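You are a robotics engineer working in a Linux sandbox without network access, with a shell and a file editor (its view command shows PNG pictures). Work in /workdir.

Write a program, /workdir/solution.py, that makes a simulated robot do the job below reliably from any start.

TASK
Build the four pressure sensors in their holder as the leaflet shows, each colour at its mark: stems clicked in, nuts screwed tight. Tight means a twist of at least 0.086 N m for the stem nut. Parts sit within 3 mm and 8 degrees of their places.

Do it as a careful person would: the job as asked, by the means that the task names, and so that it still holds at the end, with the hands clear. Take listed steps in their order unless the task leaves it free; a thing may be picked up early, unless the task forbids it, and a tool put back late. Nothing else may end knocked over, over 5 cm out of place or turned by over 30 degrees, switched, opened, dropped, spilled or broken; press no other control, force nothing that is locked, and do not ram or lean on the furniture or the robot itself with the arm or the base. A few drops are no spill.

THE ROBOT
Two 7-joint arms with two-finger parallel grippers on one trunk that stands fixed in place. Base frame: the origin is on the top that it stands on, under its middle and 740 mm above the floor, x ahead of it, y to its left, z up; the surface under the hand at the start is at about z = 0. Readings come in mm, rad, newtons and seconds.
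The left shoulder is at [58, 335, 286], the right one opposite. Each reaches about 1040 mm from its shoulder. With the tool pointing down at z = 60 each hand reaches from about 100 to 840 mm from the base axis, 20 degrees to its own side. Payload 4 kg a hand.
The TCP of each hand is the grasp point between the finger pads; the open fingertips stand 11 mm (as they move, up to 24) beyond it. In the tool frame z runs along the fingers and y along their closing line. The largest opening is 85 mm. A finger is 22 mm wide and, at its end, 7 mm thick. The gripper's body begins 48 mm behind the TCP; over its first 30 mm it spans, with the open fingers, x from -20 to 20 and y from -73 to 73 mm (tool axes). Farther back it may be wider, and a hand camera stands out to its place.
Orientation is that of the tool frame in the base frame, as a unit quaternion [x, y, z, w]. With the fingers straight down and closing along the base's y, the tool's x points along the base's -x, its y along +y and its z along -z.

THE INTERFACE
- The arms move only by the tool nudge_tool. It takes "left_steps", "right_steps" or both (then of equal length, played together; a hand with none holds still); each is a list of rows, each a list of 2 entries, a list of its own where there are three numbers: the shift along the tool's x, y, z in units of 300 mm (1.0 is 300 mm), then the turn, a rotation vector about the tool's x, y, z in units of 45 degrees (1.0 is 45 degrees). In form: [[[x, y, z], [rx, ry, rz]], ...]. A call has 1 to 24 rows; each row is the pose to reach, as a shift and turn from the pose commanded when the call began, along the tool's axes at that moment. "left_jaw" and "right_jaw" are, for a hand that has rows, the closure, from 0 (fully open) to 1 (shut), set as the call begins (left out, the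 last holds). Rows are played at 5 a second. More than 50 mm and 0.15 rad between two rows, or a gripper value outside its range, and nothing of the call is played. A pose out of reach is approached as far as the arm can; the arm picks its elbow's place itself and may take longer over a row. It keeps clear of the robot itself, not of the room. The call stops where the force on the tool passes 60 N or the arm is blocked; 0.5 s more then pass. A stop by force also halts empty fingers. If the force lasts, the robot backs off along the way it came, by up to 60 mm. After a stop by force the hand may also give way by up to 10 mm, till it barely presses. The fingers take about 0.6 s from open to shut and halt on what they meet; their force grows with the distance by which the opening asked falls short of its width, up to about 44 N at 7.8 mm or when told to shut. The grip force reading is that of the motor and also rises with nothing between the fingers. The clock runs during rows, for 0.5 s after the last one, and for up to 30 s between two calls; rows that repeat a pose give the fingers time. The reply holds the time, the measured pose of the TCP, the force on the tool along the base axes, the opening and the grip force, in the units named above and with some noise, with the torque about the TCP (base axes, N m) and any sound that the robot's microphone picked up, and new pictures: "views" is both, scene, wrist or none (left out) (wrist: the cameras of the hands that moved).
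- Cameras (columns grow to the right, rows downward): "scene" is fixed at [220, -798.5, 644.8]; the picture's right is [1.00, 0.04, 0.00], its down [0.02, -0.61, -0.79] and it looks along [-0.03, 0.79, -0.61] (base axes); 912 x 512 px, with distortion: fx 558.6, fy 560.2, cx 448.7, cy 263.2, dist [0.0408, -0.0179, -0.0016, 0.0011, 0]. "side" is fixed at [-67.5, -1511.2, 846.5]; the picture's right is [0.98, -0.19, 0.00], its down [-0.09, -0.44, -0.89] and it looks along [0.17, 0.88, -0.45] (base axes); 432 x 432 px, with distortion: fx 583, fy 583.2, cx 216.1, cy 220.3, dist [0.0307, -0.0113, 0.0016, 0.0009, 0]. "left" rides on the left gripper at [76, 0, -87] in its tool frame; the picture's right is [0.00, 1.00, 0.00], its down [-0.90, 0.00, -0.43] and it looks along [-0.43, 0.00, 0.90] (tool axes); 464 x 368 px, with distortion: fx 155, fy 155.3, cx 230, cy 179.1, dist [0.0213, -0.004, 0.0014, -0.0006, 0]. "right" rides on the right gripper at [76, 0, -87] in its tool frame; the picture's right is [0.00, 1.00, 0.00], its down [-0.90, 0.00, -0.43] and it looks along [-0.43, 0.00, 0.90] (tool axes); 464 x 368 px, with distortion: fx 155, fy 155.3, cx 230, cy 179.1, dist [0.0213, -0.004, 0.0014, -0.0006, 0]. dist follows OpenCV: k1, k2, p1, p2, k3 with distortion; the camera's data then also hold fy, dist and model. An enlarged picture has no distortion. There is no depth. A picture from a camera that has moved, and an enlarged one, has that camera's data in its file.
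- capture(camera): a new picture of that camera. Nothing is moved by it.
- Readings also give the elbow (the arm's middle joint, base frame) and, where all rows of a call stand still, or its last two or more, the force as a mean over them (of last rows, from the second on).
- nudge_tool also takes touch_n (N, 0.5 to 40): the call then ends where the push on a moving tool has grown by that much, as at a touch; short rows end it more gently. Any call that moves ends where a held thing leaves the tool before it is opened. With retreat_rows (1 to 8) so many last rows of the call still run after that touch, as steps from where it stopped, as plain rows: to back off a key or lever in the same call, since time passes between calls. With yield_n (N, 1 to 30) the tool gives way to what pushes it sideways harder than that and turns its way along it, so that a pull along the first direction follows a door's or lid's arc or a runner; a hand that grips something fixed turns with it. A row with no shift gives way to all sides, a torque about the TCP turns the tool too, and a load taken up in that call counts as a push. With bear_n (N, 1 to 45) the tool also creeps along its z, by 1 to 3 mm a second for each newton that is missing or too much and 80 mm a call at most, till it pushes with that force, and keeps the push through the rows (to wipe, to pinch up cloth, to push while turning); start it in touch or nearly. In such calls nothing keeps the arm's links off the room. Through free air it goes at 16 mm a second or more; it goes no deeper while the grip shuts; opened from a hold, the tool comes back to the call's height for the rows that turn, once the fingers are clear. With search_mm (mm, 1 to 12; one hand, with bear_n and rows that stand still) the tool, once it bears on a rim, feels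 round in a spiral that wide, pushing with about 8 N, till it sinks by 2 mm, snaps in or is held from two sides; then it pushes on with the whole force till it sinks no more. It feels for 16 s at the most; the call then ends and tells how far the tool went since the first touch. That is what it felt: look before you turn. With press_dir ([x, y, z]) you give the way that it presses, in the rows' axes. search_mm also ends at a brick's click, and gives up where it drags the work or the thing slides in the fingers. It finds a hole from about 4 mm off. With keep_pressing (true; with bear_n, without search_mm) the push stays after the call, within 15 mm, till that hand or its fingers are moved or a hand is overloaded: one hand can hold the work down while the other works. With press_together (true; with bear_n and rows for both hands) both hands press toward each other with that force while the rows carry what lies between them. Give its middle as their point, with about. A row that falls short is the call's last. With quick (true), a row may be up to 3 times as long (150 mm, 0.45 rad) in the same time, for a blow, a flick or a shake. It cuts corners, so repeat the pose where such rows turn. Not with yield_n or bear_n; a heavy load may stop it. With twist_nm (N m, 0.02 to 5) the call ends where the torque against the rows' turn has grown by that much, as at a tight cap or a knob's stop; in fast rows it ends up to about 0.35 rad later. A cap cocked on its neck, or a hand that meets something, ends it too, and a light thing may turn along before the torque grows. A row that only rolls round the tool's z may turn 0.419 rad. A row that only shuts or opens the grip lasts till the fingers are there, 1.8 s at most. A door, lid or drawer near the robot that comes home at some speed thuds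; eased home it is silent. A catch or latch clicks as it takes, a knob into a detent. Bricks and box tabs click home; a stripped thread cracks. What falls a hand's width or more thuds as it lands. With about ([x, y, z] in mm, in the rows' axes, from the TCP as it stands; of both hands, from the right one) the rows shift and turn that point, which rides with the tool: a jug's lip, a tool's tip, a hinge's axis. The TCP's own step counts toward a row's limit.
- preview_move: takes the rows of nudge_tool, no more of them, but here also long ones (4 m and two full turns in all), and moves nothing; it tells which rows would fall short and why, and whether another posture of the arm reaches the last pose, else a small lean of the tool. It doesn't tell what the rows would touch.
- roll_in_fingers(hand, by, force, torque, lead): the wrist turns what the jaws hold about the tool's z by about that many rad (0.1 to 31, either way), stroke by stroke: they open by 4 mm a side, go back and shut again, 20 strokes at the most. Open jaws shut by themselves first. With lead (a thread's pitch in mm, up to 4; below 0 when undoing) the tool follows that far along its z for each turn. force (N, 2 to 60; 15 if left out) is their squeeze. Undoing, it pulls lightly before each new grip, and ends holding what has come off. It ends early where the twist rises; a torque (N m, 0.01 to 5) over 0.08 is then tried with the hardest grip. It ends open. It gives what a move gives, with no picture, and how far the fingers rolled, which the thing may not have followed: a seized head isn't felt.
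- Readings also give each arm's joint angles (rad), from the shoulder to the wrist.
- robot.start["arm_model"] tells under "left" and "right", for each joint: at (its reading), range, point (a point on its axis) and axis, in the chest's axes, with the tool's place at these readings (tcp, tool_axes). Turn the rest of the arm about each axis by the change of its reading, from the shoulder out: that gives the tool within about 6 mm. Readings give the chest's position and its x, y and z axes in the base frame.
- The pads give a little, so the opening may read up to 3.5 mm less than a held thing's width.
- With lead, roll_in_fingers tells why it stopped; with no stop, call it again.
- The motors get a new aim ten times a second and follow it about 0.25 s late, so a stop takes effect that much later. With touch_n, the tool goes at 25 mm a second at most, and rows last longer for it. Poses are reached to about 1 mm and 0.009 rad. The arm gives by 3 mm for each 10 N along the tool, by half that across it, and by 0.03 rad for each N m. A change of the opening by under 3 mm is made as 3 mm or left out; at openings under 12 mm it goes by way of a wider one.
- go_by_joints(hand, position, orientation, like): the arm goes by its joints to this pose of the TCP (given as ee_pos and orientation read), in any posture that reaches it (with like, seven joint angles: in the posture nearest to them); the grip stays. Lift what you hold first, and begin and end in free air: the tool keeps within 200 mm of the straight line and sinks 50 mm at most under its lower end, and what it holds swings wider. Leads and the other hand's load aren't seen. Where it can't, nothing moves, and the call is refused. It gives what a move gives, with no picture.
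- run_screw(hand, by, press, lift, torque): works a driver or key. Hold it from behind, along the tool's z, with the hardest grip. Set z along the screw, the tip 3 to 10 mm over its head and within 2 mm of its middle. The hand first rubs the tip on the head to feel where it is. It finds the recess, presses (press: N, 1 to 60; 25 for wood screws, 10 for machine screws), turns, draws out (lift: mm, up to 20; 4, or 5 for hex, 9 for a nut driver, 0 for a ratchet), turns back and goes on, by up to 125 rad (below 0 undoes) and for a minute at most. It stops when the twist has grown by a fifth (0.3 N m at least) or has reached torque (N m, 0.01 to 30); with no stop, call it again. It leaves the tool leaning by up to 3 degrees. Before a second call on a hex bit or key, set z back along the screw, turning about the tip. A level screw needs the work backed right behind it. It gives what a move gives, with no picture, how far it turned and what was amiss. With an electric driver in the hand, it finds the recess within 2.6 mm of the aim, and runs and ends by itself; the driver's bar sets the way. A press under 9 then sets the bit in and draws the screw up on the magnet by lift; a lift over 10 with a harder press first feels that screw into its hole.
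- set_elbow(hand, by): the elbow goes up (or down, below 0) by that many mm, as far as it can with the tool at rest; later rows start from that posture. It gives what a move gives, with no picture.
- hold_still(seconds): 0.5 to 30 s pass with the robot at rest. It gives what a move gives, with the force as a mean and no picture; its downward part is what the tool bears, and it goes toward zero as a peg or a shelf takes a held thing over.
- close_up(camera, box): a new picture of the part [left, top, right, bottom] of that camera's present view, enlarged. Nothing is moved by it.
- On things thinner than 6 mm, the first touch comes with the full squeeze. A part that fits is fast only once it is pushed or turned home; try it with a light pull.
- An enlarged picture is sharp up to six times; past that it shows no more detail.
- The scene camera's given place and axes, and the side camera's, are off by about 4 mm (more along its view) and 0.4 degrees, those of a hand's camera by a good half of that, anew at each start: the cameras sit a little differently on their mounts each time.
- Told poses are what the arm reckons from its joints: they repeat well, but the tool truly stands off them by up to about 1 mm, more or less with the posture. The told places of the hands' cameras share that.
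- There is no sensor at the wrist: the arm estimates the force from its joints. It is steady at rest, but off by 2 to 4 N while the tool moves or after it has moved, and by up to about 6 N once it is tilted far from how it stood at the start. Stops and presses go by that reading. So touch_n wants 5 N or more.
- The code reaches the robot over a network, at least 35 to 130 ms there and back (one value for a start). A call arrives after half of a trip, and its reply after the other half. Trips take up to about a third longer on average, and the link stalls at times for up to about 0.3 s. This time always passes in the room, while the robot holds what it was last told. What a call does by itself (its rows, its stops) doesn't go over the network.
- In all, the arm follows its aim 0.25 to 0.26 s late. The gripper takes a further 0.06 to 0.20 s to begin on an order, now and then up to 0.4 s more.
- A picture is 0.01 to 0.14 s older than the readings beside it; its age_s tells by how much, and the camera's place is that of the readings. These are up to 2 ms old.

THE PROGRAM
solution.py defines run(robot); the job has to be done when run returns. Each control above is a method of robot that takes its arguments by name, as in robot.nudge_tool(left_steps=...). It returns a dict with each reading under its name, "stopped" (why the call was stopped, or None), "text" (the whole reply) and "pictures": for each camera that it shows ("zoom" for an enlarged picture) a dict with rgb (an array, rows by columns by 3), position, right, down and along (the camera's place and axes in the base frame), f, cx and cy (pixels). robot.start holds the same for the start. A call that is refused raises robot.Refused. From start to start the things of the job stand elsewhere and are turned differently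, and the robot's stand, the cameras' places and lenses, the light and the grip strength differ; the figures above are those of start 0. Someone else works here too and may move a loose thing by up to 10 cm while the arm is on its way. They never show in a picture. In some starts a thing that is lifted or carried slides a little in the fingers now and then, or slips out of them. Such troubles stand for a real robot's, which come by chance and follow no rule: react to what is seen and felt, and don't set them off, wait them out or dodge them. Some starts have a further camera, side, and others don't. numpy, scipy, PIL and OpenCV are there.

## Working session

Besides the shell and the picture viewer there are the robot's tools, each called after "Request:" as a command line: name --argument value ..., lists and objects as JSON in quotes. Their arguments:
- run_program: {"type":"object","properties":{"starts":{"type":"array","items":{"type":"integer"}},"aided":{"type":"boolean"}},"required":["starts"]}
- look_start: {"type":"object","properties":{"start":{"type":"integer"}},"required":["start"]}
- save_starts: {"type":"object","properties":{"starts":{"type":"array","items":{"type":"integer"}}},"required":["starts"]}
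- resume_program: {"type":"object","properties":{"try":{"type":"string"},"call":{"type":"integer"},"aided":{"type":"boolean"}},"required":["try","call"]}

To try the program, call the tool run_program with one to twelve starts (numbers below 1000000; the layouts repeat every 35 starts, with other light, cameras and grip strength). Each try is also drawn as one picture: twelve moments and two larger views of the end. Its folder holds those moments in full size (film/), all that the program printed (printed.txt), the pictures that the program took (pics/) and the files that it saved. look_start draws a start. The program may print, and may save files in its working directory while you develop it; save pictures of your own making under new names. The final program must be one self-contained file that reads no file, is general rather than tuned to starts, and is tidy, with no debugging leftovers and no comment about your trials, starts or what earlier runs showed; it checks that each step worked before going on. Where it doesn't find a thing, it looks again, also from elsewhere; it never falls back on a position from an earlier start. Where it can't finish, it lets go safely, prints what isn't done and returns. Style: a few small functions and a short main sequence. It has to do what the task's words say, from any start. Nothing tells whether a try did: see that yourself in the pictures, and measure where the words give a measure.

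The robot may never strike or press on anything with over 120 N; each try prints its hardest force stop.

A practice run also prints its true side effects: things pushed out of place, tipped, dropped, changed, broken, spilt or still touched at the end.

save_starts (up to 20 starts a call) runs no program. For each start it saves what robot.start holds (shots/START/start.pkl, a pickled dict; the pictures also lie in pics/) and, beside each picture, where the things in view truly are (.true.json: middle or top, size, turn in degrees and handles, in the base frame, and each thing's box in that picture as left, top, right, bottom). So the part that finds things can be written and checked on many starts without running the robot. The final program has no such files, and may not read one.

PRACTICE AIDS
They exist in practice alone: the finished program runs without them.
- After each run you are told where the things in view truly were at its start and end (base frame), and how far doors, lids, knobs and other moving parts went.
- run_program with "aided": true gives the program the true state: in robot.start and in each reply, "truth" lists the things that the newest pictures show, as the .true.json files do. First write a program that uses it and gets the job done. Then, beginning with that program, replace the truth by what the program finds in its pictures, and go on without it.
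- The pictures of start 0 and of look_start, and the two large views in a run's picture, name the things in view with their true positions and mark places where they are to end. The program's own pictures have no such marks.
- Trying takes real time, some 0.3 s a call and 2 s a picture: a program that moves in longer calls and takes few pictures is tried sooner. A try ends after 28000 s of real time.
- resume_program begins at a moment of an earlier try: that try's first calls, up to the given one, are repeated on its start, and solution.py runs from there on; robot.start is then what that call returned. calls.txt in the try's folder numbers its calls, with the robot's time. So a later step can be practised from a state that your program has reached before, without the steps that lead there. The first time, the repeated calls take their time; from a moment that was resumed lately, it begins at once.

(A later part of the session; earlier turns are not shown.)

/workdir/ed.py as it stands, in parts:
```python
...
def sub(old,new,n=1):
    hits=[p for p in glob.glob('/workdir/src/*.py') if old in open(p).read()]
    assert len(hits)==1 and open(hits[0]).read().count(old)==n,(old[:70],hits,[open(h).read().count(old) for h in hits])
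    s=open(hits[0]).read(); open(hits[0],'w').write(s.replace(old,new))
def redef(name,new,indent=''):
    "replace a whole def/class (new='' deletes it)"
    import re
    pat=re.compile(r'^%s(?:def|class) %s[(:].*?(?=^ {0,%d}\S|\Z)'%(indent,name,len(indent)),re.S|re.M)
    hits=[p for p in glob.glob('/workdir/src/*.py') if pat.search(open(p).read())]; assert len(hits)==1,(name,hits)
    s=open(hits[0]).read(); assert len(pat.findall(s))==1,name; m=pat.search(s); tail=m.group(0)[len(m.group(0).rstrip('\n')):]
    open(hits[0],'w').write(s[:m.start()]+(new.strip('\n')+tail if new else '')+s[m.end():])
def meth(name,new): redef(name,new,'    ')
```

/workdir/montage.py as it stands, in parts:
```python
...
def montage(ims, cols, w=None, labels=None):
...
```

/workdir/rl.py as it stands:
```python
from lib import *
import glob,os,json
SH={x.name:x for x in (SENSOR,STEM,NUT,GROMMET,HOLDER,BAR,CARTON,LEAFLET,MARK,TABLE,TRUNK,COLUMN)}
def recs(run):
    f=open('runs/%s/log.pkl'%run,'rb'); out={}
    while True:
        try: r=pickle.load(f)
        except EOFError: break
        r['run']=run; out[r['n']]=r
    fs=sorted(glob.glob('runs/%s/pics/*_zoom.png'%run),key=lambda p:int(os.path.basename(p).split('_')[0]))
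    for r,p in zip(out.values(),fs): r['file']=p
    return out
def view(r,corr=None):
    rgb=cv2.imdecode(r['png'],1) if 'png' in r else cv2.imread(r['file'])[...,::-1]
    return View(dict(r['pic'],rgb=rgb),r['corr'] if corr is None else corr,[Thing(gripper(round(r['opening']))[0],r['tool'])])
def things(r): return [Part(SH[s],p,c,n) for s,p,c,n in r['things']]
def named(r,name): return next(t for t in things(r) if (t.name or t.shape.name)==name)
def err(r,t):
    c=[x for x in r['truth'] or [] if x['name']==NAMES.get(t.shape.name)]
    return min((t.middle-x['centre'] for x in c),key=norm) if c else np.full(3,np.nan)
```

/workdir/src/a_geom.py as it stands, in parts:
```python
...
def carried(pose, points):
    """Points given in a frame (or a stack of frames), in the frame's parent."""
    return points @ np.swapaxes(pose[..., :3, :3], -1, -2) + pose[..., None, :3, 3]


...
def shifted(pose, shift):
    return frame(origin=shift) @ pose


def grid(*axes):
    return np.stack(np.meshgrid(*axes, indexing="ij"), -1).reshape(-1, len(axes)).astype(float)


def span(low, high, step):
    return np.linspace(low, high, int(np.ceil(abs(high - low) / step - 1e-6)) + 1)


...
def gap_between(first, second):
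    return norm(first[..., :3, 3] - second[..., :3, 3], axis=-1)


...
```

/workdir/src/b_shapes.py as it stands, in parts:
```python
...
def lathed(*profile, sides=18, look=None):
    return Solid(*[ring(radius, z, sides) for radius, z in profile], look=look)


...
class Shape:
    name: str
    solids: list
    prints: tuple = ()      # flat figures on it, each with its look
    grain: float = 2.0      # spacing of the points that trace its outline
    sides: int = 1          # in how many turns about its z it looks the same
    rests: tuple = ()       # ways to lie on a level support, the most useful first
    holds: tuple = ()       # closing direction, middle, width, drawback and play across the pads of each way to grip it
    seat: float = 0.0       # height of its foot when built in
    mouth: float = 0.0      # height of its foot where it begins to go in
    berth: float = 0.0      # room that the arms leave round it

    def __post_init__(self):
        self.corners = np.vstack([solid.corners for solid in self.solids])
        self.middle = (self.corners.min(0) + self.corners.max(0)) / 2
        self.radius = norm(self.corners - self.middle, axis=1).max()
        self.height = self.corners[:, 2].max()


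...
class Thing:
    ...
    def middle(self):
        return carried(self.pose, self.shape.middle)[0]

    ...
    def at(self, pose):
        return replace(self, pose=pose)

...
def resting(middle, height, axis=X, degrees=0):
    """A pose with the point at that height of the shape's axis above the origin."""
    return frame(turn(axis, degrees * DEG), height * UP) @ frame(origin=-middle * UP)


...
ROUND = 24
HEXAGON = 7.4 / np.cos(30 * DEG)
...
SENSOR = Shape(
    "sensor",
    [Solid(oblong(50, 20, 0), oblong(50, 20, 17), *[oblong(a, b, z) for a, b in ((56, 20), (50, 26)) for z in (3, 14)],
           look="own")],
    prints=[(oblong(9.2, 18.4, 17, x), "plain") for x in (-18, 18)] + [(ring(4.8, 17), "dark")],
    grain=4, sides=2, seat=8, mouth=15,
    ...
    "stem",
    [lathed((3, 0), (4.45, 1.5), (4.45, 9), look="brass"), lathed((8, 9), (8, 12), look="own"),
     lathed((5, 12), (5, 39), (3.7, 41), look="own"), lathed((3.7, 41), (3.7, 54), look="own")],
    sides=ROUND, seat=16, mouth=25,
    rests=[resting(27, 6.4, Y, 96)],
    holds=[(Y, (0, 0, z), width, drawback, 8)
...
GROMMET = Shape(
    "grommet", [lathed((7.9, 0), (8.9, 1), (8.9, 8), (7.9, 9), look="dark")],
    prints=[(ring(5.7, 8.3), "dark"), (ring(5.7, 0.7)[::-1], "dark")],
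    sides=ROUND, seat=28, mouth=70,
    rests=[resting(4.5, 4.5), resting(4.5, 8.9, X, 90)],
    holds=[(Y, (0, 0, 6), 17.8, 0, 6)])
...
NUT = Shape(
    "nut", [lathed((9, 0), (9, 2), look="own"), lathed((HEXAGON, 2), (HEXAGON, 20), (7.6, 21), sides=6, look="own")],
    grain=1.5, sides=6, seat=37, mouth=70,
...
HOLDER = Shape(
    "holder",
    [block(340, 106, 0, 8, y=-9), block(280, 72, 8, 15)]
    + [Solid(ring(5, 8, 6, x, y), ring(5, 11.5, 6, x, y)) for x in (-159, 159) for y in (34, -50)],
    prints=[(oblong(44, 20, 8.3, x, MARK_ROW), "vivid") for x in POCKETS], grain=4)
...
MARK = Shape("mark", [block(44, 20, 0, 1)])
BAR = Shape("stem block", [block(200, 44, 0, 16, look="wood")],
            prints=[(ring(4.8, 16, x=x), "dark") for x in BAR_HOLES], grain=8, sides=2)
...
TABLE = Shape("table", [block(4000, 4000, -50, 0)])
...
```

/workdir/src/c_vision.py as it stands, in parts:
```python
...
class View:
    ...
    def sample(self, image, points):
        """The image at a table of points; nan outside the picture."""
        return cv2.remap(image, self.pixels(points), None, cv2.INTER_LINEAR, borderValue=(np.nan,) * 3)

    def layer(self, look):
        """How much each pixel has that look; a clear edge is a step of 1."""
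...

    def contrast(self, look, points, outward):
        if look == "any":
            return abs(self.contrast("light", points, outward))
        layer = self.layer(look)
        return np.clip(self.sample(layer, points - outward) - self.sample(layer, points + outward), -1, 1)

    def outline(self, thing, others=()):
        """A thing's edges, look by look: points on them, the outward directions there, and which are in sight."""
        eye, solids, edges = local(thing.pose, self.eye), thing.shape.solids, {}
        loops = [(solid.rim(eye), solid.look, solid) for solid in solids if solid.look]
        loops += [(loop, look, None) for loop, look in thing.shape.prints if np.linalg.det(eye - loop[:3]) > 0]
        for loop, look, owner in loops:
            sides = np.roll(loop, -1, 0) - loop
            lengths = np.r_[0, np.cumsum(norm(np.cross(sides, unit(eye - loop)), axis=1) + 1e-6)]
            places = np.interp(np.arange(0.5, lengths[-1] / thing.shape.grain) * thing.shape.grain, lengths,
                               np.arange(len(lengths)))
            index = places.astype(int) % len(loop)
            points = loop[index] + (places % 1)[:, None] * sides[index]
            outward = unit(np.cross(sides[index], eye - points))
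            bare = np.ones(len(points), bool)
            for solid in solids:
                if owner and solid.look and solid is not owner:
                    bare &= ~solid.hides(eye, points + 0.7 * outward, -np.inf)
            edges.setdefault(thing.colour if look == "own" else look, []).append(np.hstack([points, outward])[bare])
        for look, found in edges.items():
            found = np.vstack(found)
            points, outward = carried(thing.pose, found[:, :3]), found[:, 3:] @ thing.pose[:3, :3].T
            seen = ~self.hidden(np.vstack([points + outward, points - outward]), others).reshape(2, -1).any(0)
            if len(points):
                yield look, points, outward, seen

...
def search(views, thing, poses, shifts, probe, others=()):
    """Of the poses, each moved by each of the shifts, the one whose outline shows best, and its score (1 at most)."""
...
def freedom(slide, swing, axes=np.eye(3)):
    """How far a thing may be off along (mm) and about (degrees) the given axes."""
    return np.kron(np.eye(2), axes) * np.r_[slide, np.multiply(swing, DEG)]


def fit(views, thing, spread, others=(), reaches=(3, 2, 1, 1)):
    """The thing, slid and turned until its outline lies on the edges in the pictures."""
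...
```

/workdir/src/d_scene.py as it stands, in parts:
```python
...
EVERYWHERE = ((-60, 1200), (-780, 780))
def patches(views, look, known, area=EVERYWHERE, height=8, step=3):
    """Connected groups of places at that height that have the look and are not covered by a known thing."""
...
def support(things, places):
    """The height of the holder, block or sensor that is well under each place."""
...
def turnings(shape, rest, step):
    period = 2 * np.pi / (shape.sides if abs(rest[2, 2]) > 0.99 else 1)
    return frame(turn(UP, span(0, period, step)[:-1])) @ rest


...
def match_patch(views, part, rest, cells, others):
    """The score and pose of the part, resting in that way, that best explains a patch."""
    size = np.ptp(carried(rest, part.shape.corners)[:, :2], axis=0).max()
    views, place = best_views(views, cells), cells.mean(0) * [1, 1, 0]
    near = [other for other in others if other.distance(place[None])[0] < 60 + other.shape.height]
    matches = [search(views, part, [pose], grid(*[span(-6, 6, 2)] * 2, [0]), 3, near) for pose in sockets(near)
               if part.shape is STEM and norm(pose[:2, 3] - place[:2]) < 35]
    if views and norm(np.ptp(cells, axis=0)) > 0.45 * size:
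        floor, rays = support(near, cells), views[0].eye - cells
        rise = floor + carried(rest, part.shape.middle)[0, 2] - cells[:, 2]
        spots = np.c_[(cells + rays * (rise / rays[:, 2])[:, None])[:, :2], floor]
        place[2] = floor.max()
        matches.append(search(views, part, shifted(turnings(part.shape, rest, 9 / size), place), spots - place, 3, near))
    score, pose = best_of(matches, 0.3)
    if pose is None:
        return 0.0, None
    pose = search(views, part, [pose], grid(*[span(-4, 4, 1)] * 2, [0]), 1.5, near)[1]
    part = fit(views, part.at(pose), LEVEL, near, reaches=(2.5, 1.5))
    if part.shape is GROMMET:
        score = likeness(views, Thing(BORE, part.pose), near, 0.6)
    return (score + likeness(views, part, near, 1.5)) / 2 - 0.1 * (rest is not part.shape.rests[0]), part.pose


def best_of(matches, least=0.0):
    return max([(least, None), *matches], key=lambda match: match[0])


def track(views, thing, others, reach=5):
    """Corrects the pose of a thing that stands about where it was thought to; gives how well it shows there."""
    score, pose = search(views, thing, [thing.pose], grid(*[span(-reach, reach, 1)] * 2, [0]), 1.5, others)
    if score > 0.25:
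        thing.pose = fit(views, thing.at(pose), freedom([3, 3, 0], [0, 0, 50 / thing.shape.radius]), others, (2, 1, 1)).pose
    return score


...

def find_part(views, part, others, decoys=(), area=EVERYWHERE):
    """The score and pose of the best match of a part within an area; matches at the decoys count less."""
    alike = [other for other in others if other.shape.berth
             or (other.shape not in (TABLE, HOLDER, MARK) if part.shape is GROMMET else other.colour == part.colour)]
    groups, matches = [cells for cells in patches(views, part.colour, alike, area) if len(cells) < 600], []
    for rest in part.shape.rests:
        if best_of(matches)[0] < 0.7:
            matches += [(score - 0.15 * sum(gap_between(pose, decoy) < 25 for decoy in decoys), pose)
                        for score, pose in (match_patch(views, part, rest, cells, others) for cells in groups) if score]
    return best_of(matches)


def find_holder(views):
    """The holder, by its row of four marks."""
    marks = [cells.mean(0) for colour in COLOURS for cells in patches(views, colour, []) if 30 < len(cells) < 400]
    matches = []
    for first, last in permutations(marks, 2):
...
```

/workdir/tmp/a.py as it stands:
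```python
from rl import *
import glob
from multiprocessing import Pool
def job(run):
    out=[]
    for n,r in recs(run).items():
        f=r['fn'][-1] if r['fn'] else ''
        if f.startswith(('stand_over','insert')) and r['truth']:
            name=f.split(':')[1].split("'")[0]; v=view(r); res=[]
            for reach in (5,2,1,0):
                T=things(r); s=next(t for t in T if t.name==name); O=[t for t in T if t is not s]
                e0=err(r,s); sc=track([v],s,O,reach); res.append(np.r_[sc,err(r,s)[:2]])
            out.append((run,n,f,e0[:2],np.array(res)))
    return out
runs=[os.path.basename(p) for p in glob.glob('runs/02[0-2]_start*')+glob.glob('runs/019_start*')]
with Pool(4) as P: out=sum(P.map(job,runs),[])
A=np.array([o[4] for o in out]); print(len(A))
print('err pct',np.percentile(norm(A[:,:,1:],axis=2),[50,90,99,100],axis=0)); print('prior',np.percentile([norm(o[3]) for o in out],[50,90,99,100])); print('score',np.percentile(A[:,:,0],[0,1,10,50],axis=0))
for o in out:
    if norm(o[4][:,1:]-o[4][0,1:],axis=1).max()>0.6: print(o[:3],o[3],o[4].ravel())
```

```bash
cd /workdir && sed -i "s#glob.glob('runs/02\[0-2\]_start\*')#glob.glob('runs/02[02]_start*')#" tmp/a.py && python3 - < tmp/a.py 2>&1 | head -40; nproc
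```

```text
478
err pct [[nan nan nan nan]
 [nan nan nan nan]
 [nan nan nan nan]
 [nan nan nan nan]]
prior [nan nan nan nan]
score [[-1. -1. -1. -1.]
 [-1. -1. -1. -1.]
 [-1. -1. -1. -1.]
 [-1. -1. -1. -1.]]
('022_start23', 377, "stand_over:green sensor's stem") [ 2.83 -0.78] [ 0.73 -0.13 -1.    0.71 -0.13 -1.    0.31 -0.13 -1.01  0.04  2.83 -0.78]
('022_start28', 247, "stand_over:blue sensor's stem") [-0.37 -1.32] [ 0.53  2.62 -0.87  0.53  2.62 -0.87  0.48 -0.01 -0.9   0.48 -0.01 -0.9 ]
('020_start22', 142, 'stand_over:yellow sensor') [ 0.66 -0.87] [ 0.71 -1.24 -0.56  0.71 -1.24 -0.56  0.71 -1.24 -0.56  0.24  0.66 -0.87]
('019_start10', 432, "stand_over:red sensor's stem") [-0.25 -2.69] [ 0.64 -0.43  0.38  0.64 -0.43  0.38  0.39 -0.43  0.38  0.31 -0.42 -2.08]
('019_start26', 505, "stand_over:red sensor's nut") [ 0.95 -3.61] [ 0.69 -2.08 -0.47  0.68 -2.11 -0.16  0.17  0.95 -3.61  0.1   0.95 -3.61]
2
```

```bash
cd /workdir && cat > tmp/a.py <<'E'
from rl import *
R=recs('022_start28'); r=R[247]; v=view(r)
ims=[np.uint8(v.rgb[...,::-1])]+[cv2.cvtColor(np.uint8(255*v.layer(l)),8) for l in ('vivid','blue')]
cv2.imwrite('tmp/m.png',montage(ims,3))
print(v.rgb[100,100],v.rgb[100,330],v.rgb[200,190],v.rgb[120,230],v.rgb[200,320])
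E
python3 - < tmp/a.py
```

```text
[87. 87. 90.] [58. 56. 57.] [203. 231. 255.] [254. 255. 255.] [ 43.  77. 144.]
```

View /workdir/tmp/m.png

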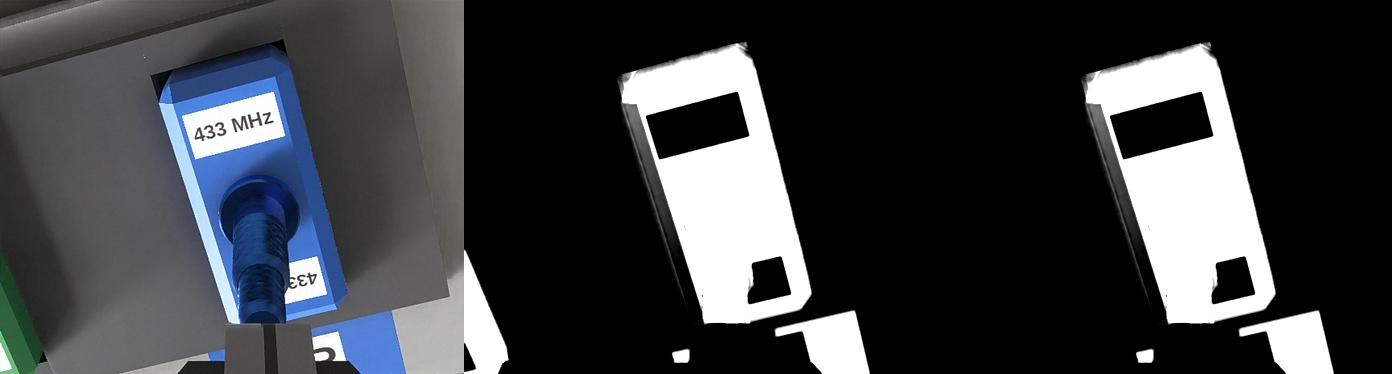

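```bash
cd /workdir && cat > tmp/a.py <<'E'
from rl import *
import glob
from multiprocessing import Pool
def track2(views, thing, others, probe, step, reaches, reach=5):
    score, pose = search(views, thing, [thing.pose], grid(*[span(-reach, reach, step)] * 2, [0]), probe, others)
    if score > 0.25:
        thing.pose = fit(views, thing.at(pose), freedom([3, 3, 0], [0, 0, 50 / thing.shape.radius]), others, reaches).pose
    return score
def job(run):
    out=[]
    for n,r in recs(run).items():
        f=r['fn'][-1] if r['fn'] else ''
        if f.startswith(('stand_over','insert','pick')) and r['truth']:
            name=f.split(':')[1]
            if not f.startswith('pick'): name=name.split("'")[0]
            if f.startswith('insert'): name=r['held'].split("'")[0]
            v=view(r); res=[]
            for a in (1.5,1,(2,1,1)),(1,0.7,(2,1,1)),(1,0.7,(1.5,1,1)),(0.7,0.5,(1.5,1,1)):
                T=things(r); s=next(t for t in T if t.name==name); O=[t for t in T if t is not s]
                e0=err(r,s); sc=track2([v],s,O,*a); res.append(np.r_[sc,err(r,s)[:2]])
            out.append((run,n,f,e0[:2],np.array(res)))
    return out
runs=[os.path.basename(p) for p in glob.glob('runs/02[02]_start*')+glob.glob('runs/019_start*')]
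with Pool(2) as P: out=sum(P.map(job,runs),[])
A=np.array([o[4] for o in out]); print(len(A))
print('err pct',np.nanpercentile(norm(A[:,:,1:],axis=2),[50,90,99,100],axis=0)); print('score',np.percentile(A[:,:,0],[0,1,10,50],axis=0))
for o in out:
    if norm(o[4][:,1:]-o[4][0,1:],axis=1).max()>0.6 or o[4][:,0].min()<0.35: print(o[:3],o[3],o[4].ravel())
E
python3 - < tmp/a.py 2>&1 | head -40
```

```text
807
err pct [[  1.     1.     1.     0.99]
 [  1.95   1.95   1.95   1.95]
 [  4.32   5.2    5.2    4.53]
 [650.22 650.18 650.54 650.19]]
score [[0.   0.   0.   0.  ]
 [0.17 0.17 0.17 0.17]
 [0.59 0.53 0.53 0.52]
 [0.81 0.8  0.8  0.77]]
('022_start4', 290, 'insert:') [0.7  1.23] [ 0.24  0.7   1.23  0.27 -0.75  0.26  0.27 -0.75  0.26  0.3  -0.75  0.26]
('022_start4', 322, 'insert:') [-1.4  -0.03] [ 0.38 -1.54  0.84  0.33 -1.54  0.85  0.33 -1.54  0.85  0.33 -1.54  0.85]
('022_start4', 355, 'insert:') [-1.37  0.18] [ 0.31 -1.07 -0.37  0.31 -1.07 -0.37  0.31 -1.07 -0.37  0.31 -1.07 -0.37]
('022_start4', 386, 'insert:') [-0.57 -0.19] [ 0.23 -0.57 -0.19  0.23 -0.57 -0.19  0.23 -0.57 -0.19  0.23 -0.57 -0.19]
('020_start9', 256, 'insert:') [-1.31  0.14] [ 0.2  -1.31  0.14  0.2  -1.31  0.14  0.2  -1.31  0.14  0.2  -1.31  0.14]
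('020_start9', 650, 'insert:') [0.44 0.67] [ 0.34 -1.16  0.69  0.34 -1.16  0.69  0.34 -1.16  0.69  0.34 -1.16  0.69]
('020_start23', 131, 'insert:') [ 1.36 -0.02] [0.7  2.12 1.27 0.66 2.27 0.07 0.66 2.27 0.06 0.63 2.27 0.08]
('022_start23', 144, 'pick:green sensor') [-16.55 -62.91] [  0.01 -16.55 -62.91   0.   -16.55 -62.91   0.   -16.55 -62.91   0.   -16.55 -62.91]
('022_start23', 227, 'insert:') [-0.72 -0.27] [ 0.31 -0.8   0.65  0.31 -0.8   0.65  0.31 -0.8   0.63  0.31 -0.8   0.65]
('022_start23', 288, 'insert:') [ 0.46 -0.31] [ 0.17  0.46 -0.31  0.17  0.46 -0.31  0.17  0.46 -0.31  0.17  0.46 -0.31]
('022_start23', 317, 'insert:') [ 0.55 -0.25] [ 0.17  0.55 -0.25  0.17  0.55 -0.25  0.17  0.55 -0.25  0.17  0.55 -0.25]
('022_start23', 406, "pick:yellow sensor's grommet") [ 1.6  -0.11] [ 0.44  1.8  -0.79  0.42  6.75  1.87  0.42  6.41  1.83  0.38  1.84 -0.81]
('022_start23', 459, "pick:blue sensor's grommet") [  8.39 -13.19] [  0.73   8.75  -8.79   0.64  10.08  -9.46   0.64  10.25  -9.82   0.53  10.51 -10.2 ]
('020_start4', 127, 'pick:yellow sensor') [ 1.22 51.06] [ 0.    1.22 51.06  0.    1.22 51.06  0.    1.22 51.06  0.    1.22 51.06]
('020_start4', 229, 'insert:') [ 0.45 -0.16] [ 0.2   0.45 -0.16  0.2   0.45 -0.16  0.2   0.45 -0.16  0.2   0.45 -0.16]
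('020_start4', 335, 'insert:') [-1.2   0.28] [ 0.23 -1.2   0.28  0.23 -1.2   0.28  0.23 -1.2   0.28  0.23 -1.2   0.28]
('020_start3', 225, 'insert:') [-0.23 -0.34] [ 0.17 -0.23 -0.34  0.17 -0.23 -0.34  0.17 -0.23 -0.34  0.17 -0.23 -0.34]
('022_start24', 289, 'insert:') [-0.33 -0.08] [ 0.17 -0.33 -0.08  0.17 -0.33 -0.08  0.17 -0.33 -0.08  0.17 -0.33 -0.08]
('022_start24', 324, 'insert:') [-0.65 -0.05] [ 0.39  0.07  0.14  0.31  0.68 -0.35  0.31  2.33 -0.42  0.29 -0.16  0.33]
('022_start24', 357, 'insert:') [-0.2  -0.39] [ 0.23 -0.2  -0.39  0.23 -0.2  -0.39  0.23 -0.2  -0.39  0.23 -0.2  -0.39]
('022_start24', 413, "pick:yellow sensor's grommet") [-0.95  0.08] [ 0.71 -0.09  1.02  0.65  0.02 -0.25  0.65  0.07 -0.24  0.65  0.02 -0.24]
('022_start27', 239, 'insert:') [-0.14  1.17] [ 0.17 -0.14  1.17  0.17 -0.14  1.17  0.17 -0.14  1.17  0.17 -0.14  1.17]
('022_start27', 268, 'insert:') [-1.37  1.51] [ 0.23 -1.37  1.51  0.23 -1.37  1.51  0.23 -1.37  1.51  0.23 -1.37  1.51]
('022_start27', 305, 'insert:') [-0.86  0.85] [ 0.35 -0.4   1.    0.29 -0.61  1.5   0.29 -0.61  1.5   0.28 -0.61  1.5 ]
('022_start13', 229, 'insert:') [-0.69 -1.15] [ 0.14 -0.69 -1.15  0.14 -0.69 -1.15  0.14 -0.69 -1.15  0.14 -0.69 -1.15]
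('022_start13', 356, 'insert:') [-0.47 -0.67] [ 0.17 -0.47 -0.67  0.17 -0.47 -0.67  0.17 -0.47 -0.67  0.17 -0.47 -0.67]
('022_start28', 247, "stand_over:blue sensor's stem") [-0.37 -1.32] [ 0.53  2.62 -0.87  0.48 -0.01 -0.9   0.48 -0.01 -0.9   0.48 -0.01 -0.9 ]
('022_start28', 284, 'insert:') [ 0.16 -0.23] [ 0.17  0.16 -0.23  0.17  0.16 -0.23  0.17  0.16 -0.23  0.17  0.16 -0.23]
('022_start28', 319, 'insert:') [-0.9  -0.28] [ 0.33 -0.3  -1.11  0.33 -0.31 -1.11  0.33 -0.31 -1.11  0.32 -0.31 -1.11]
('022_start28', 545, 'insert:') [-0.26 -0.35] [ 0.31  0.62 -0.08  0.31  0.62 -0.08  0.31  0.62 -0.08  0.31  0.62 -0.08]
('022_start28', 973, 'insert:') [-0.18 -0.78] [ 0.27  0.11  0.1   0.27  0.24  0.06  0.27  0.22  0.05  0.24 -0.18 -0.78]
```

```bash
cd /workdir && for d in runs/01[6-9]_* runs/02*; do [ -f $d/log.txt ] && awk -v r=$(basename $d) '/> build_in/{p=$5" "$7} /> (pick|carry|insert)/{s=$4} /\. nudge/{l=$0} /TROUBLE it slipped/{match(l,/\[[^]]*\]/); print r,$1,p,s,substr(l,RSTART,RLENGTH)}' $d/log.txt; done
```

```text
016_start26 660 green stem pick [ 329.9 -299.3   35.3]
016_start26 660 green stem pick [ 329.9 -299.3   35.3]
017_start1 253 blue  carry [426.6 180.7  70.1]
017_start1 676 yellow grommet pick [143.3  29.1  26.7]
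020_start2 93 red  carry [385.8   7.   70.4]
020_start2 195 red  carry [276.1 -42.   70.2]
022_start13 206 red stem carry [382.1 -81.   77.7]
022_start13 533 yellow nut carry [ 243.2 -332.6   80.7]
022_start2 331 yellow stem carry [506.  -22.5  78.4]
022_start2 362 yellow stem carry [486.6  13.5 102.7]
022_start23 253 yellow stem carry [260.5 -78.3  44.1]
022_start23 397 red grommet carry [382.   77.  115.9]
```

```bash
cd /workdir && cat > tmp/a.py <<'E'
from rl import *
ims=[]
def strength(v):
    s=cv2.GaussianBlur(v.rgb,(0,0),0.7); r,g,b=cv2.split(np.log(s+8)); return np.hypot(r-g,b-g)
sel=[]
for run in ['022_start28','019_start5','020_start3','022_start13','019_start26']:
    R=recs(run)
    c=[r for r in R.values() if r['fn'] and r['fn'][-1].startswith('stand_over') and ('nut' if run[:3]=='019' else 'stem') in r['fn'][-1]]
    seen=set()
    for r in c:
        k=r['fn'][-1]
        if k not in seen: seen.add(k); sel.append(r)
for r in sel[:18]:
    v=view(r); a=np.uint8(v.rgb[...,::-1]); b=cv2.applyColorMap(np.uint8(np.clip(strength(v)/3.2,0,1)*255),cv2.COLORMAP_TURBO)
    ims+=[cv2.resize(x,None,fx=.5,fy=.5,interpolation=cv2.INTER_AREA) for x in (a,b)]
cv2.imwrite('tmp/m.png',montage(ims,6))
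E
python3 - < tmp/a.py
```

```text
(no output)
```

View /workdir/tmp/m.png

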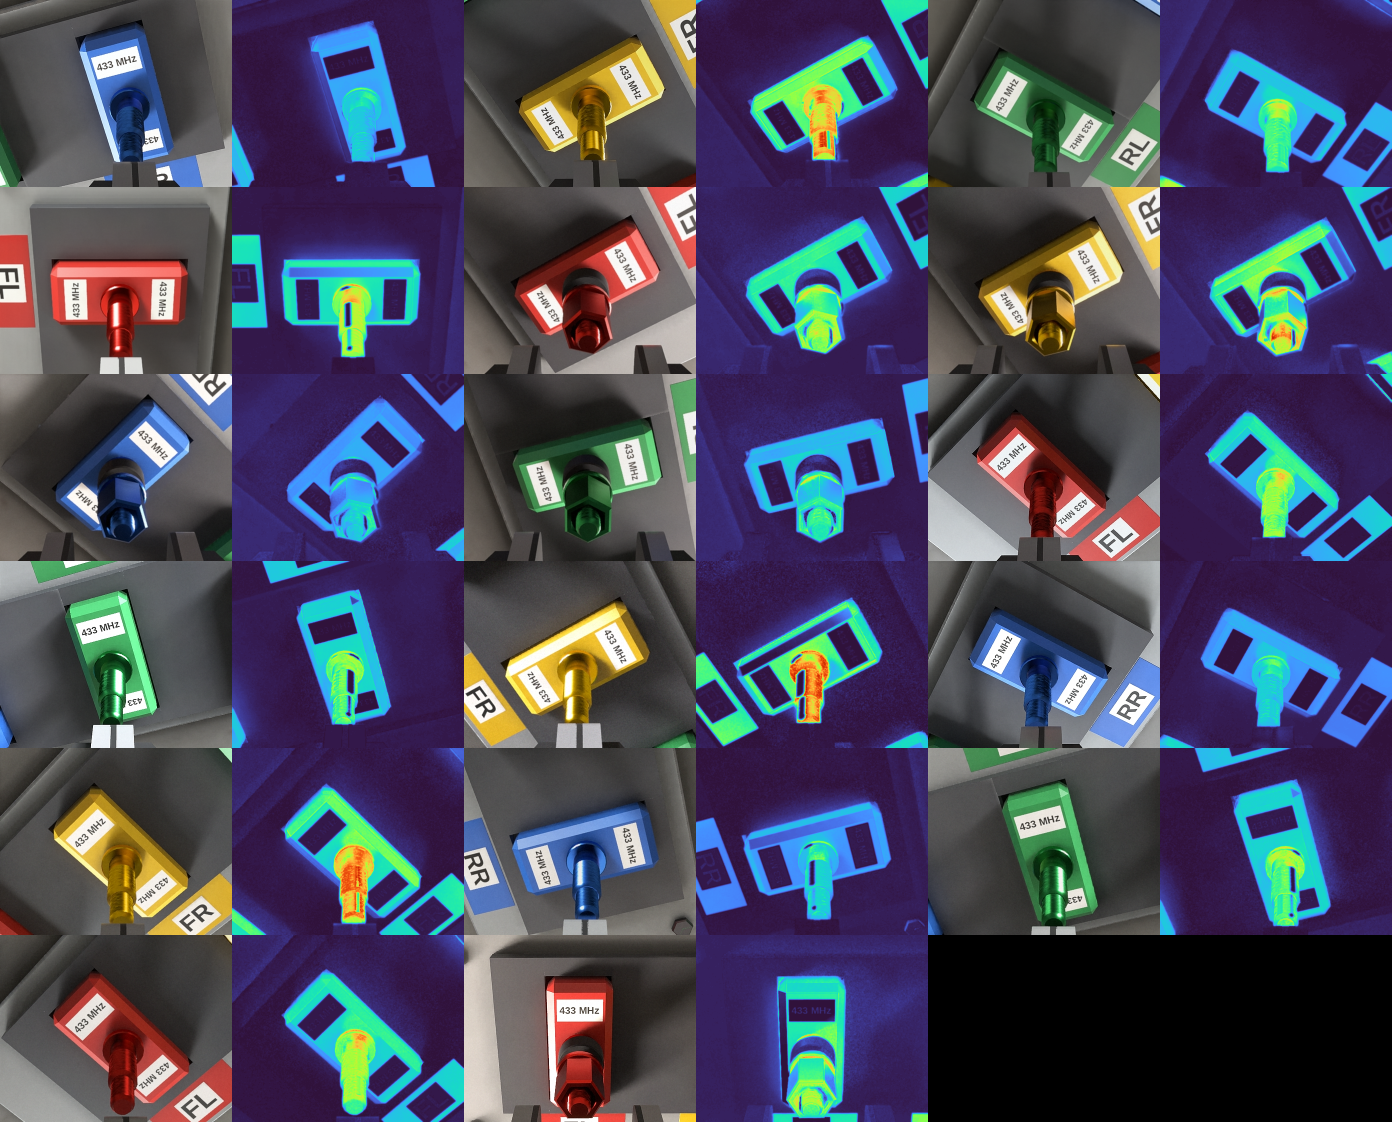

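```bash
cd /workdir && cp -r src old/src_c7 && cat ed.py && cat t_all.py | head -50
```

```text
import glob
def sub(old,new,n=1):
    hits=[p for p in glob.glob('/workdir/src/*.py') if old in open(p).read()]
    assert len(hits)==1 and open(hits[0]).read().count(old)==n,(old[:70],hits,[open(h).read().count(old) for h in hits])
    s=open(hits[0]).read(); open(hits[0],'w').write(s.replace(old,new))
def redef(name,new,indent=''):
    "replace a whole def/class (new='' deletes it)"
    import re
    pat=re.compile(r'^%s(?:def|class) %s[(:].*?(?=^ {0,%d}\S|\Z)'%(indent,name,len(indent)),re.S|re.M)
    hits=[p for p in glob.glob('/workdir/src/*.py') if pat.search(open(p).read())]; assert len(hits)==1,(name,hits)
    s=open(hits[0]).read(); assert len(pat.findall(s))==1,name; m=pat.search(s); tail=m.group(0)[len(m.group(0).rstrip('\n')):]
    open(hits[0],'w').write(s[:m.start()]+(new.strip('\n')+tail if new else '')+s[m.end():])
def meth(name,new): redef(name,new,'    ')
import os; os.environ['OMP_NUM_THREADS']=os.environ['OPENBLAS_NUM_THREADS']='1'
from lib import *
cv2.setNumThreads(1)
from multiprocessing import Pool
def job(s):
    t0=time.time(); W,T,corr=load_views(s)
    h=Thing(HOLDER,find_holder(T)); l=Thing(LEAFLET,find_leaflet(W,h)); b=Thing(BAR,find_wooden(T,BAR,[l])); c=find_wooden(W,CARTON,[l,b]); c=None if c is None else Thing(CARTON,c); t1=time.time()
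    f=lambda t,V,p=2:'-' if t is None else '%.2f'%likeness(V if p>2 else best_views(V,carried(t.pose,t.shape.corners)),t,probe=p)
    out='%d H%s %.0f L%s B%s C%s'%(s,f(h,T),np.arctan2(h.pose[1,0],h.pose[0,0])/DEG,f(l,W,6),f(b,T),f(c,W,6))
    known=[t for t in (h,l,b,c) if t]+[Thing(MARK,h.pose@frame(origin=(x,MARK_ROW,7.3)),k) for k,x in zip(find_marks(T,h),POCKETS)]; TR=truth(s); rows=[]
    for shape in (SENSOR,STEM,NUT,GROMMET):
        for col in COLOURS:
            p=Thing(shape,None,col if shape is not GROMMET else 'dark')
            sc,pose=find_part(T,p,FIXTURES+known)
            if pose is None: out+=' MISS '+str(p); continue
            p.pose=pose; V=best_views(T,p.middle)
            p=fit(V,p,LEVEL,known); sc2=likeness(V,p,known,2); known.append(p)
            e=min((p.middle-t['centre'] for t in TR if t['name']==NAMES[shape.name]),key=norm)
            rows.append((shape.name,sc,sc2,*e))
            if norm(e[:2])>5 or abs(e[2])>4 or sc<0.62: out+=' [%s %.2f %.2f %s tz%.1f]'%(p,sc,sc2,e.round(0),p.pose[2,2])
    pickle.dump([(t.shape.name,t.pose,t.colour) for t in known],open('tmp/scene%d.pkl'%s,'wb'))
    print(out,'%.0f+%.0fs'%(t1-t0,time.time()-t1),flush=True); return rows
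R=sum(Pool(2).map(job,eval(sys.argv[1]),1),[])
for n in NAMES:
    A=np.array([r[1:] for r in R if r[0]==n]); A=A[norm(A[:,2:],axis=1)<8]; print(n,len(A),'min',A[:,:2].min(0),'mean',A.mean(0),'std',A.std(0))
```

```bash
cd /workdir && cat > tmp/a.py <<'E'
from ed import *
sub('''    [lathed((3, 0), (4.45, 1.5), (4.45, 9), look="brass"), lathed((8, 9), (8, 12), look="own"),
     lathed((5, 12), (5, 39), (3.7, 41), look="own"), lathed((3.7, 41), (3.7, 54), look="own")],
    sides=ROUND, seat=16, mouth=25,
    rests=[resting(27, 6.4, Y, 96)],''','''    [lathed((3, 0), (4.45, 1.5), (4.45, 9), look="brass"), lathed((8, 9), (8, 12), look="deep own"),
     lathed((5, 12), (5, 39), (3.7, 41), look="deep own"), lathed((3.7, 41), (3.7, 54), look="deep own")],
    sides=ROUND, seat=16, mouth=25,
    rests=[resting(27, 6.4, Y, 96)], perches=[resting(27, 27), resting(27, 27, Y, 180)],''')
sub('''    "nut", [lathed((9, 0), (9, 2), look="own"), lathed((HEXAGON, 2), (HEXAGON, 20), (7.6, 21), sides=6, look="own")],''',
'''    "nut",
    [lathed((9, 0), (9, 2), look="deep own"), lathed((HEXAGON, 2), (HEXAGON, 20), (7.6, 21), sides=6, look="deep own")],''')
sub('''    holds: tuple = ()  ''','''    perches: tuple = ()     # unsteady ways in which it may come to stand
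    holds: tuple = ()  ''')
sub('''edges.setdefault(thing.colour if look == "own" else look, [])''','''edges.setdefault(look.replace("own", thing.colour), [])''')
meth('contrast','''
    def contrast(self, look, points, outward):
        """How much more of the look there is inside than outside; a deep colour also shows against a paler one."""
        if look == "any":
            return abs(self.contrast("light", points, outward))
        inside, outside = [self.sample(self.layer(look.split()[-1]), points + side * outward) for side in (-1, 1)]
        shade = self.contrast("dark", points, outward).clip(0) if "deep" in look else 0
        return np.clip(inside - outside + inside * outside * shade, -1, 1)
''')
sub('''grid(*[span(-reach, reach, 1)] * 2, [0]), 1.5, others)''','''grid(*[span(-reach, reach, 0.5)] * 2, [0]), 0.8, others)''')
sub('''        floor, rays = support(near, cells), views[0].eye - cells
        rise = floor + carried(rest, part.shape.middle)[0, 2] - cells[:, 2]
        spots = np.c_[(cells + rays * (rise / rays[:, 2])[:, None])[:, :2], floor]
        place[2] = floor.max()
        matches.append(search(views, part, shifted(turnings(part.shape, rest, 9 / size), place), spots - place, 3, near))
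''','''        rays, middle = views[0].eye - cells, carried(rest, part.shape.middle)
        for floor in np.unique(support(near, cells)):
            spots = cells + rays * (floor + middle - cells)[:, 2:] / rays[:, 2:] - middle
            spots = spots[support(near, spots) == floor]
            if len(spots):
                place = spots[norm(spots - spots.mean(0), axis=1).argmin()]
                poses = shifted(turnings(part.shape, rest, 9 / size), place)
                matches.append(search(views, part, poses, spots - place, 3, near))
''')
redef('find_part','''
def find_part(views, part, others, decoys=(), area=EVERYWHERE):
    """The score and pose of the best match of a part within an area.

    Matches at the decoys count less, and so do those on things that look like it, where only a mishap takes it."""
    alike = [other for other in others if other.shape.berth
             or (other.shape not in (TABLE, HOLDER, MARK) if part.shape is GROMMET else other.colour == part.colour)]
    steep, matches = [other for other in alike if other.shape not in (MARK, SENSOR, BAR)], []
    for known, doubt in [(alike, 0), (steep, 0.1)][:1 + part.attempts]:
        groups = [cells for cells in patches(views, part.colour, known, area) if len(cells) < 900]
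        for rest in *part.shape.rests, *part.shape.perches:
            if best_of(matches)[0] < 0.7:
                matches += [(score - doubt - 0.15 * sum(gap_between(pose, decoy) < 25 for decoy in decoys), pose)
                            for score, pose in (match_patch(views, part, rest, cells, others) for cells in groups) if score]
    return best_of(matches)
''')
E
python3 - < tmp/a.py && sed -i "s/p=Thing(shape,None,col/p=Part(shape,None,col/" t_all.py && cp -r tmp/scene*.pkl old/ && cat > tmp/a.py <<'E'
from rl import *
R=recs('022_start2'); ns=[n for n,r in R.items() if r['fn'] and r['fn'][-1]=="inspect:yellow sensor's stem"]
print(ns)
for a,b in zip(ns[::2],ns[1::2]):
    r=R[b]; T=things(r); p=next(t for t in T if t.name=="yellow sensor's stem"); O=[t for t in T if t is not p]; p.attempts=1
    t0=time.time(); sc,pose=find_part([view(R[a]),view(r)],p,O,[],p.middle[:2,None]+[-50,50])
    print(a,p.middle,p.middle-err(r,p),'%.2f'%sc,pose is not None and (err(r,p.at(pose)),pose[:3,2]),'%.1f'%(time.time()-t0))
E
python3 - < tmp/a.py
```

```text
[215, 217, 290, 292, 301, 303, 320, 322, 337, 339, 349, 351, 366, 368, 429, 431]
215 [946.99  38.79   6.4 ] [946.  37.   6.] 0.92 (array([0.57, 1.91, 0.4 ]), array([ 0.82, -0.56, -0.1 ])) 0.3
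290 [946.65  38.85   6.4 ] [946.  37.   6.] 0.90 (array([0.66, 1.86, 0.4 ]), array([ 0.82, -0.56, -0.1 ])) 0.3
301 [946.77  38.88   6.4 ] [950.  34.   6.] 0.72 (array([0.78, 1.74, 0.4 ]), array([ 0.96, -0.25, -0.1 ])) 0.3
320 [ 499.98 -179.51    6.26] [ 499. -179.    6.] 0.89 (array([0.19, 0.63, 0.4 ]), array([ 0.86,  0.49, -0.1 ])) 0.3
337 [493.26  -7.04  67.05] [426.  30.  43.] 0.41 (array([68.48,  4.79,  0.  ]), array([0., 0., 1.])) 1.7
349 [618.7  -49.59   6.4 ] [617. -51.  10.] 0.76 (array([ 1.22,  0.67, -3.6 ]), array([-0.37,  0.92, -0.1 ])) 0.5
366 [497.04  32.41  96.21] [494.  38.  52.] 0.71 (array([ 0.25,  1.99, -9.  ]), array([0., 0., 1.])) 0.6
429 [492.77  37.52  43.  ] [494.  38.  52.] 0.71 (array([-2.21, -0.3 , -9.  ]), array([0., 0., 1.])) 0.8
```

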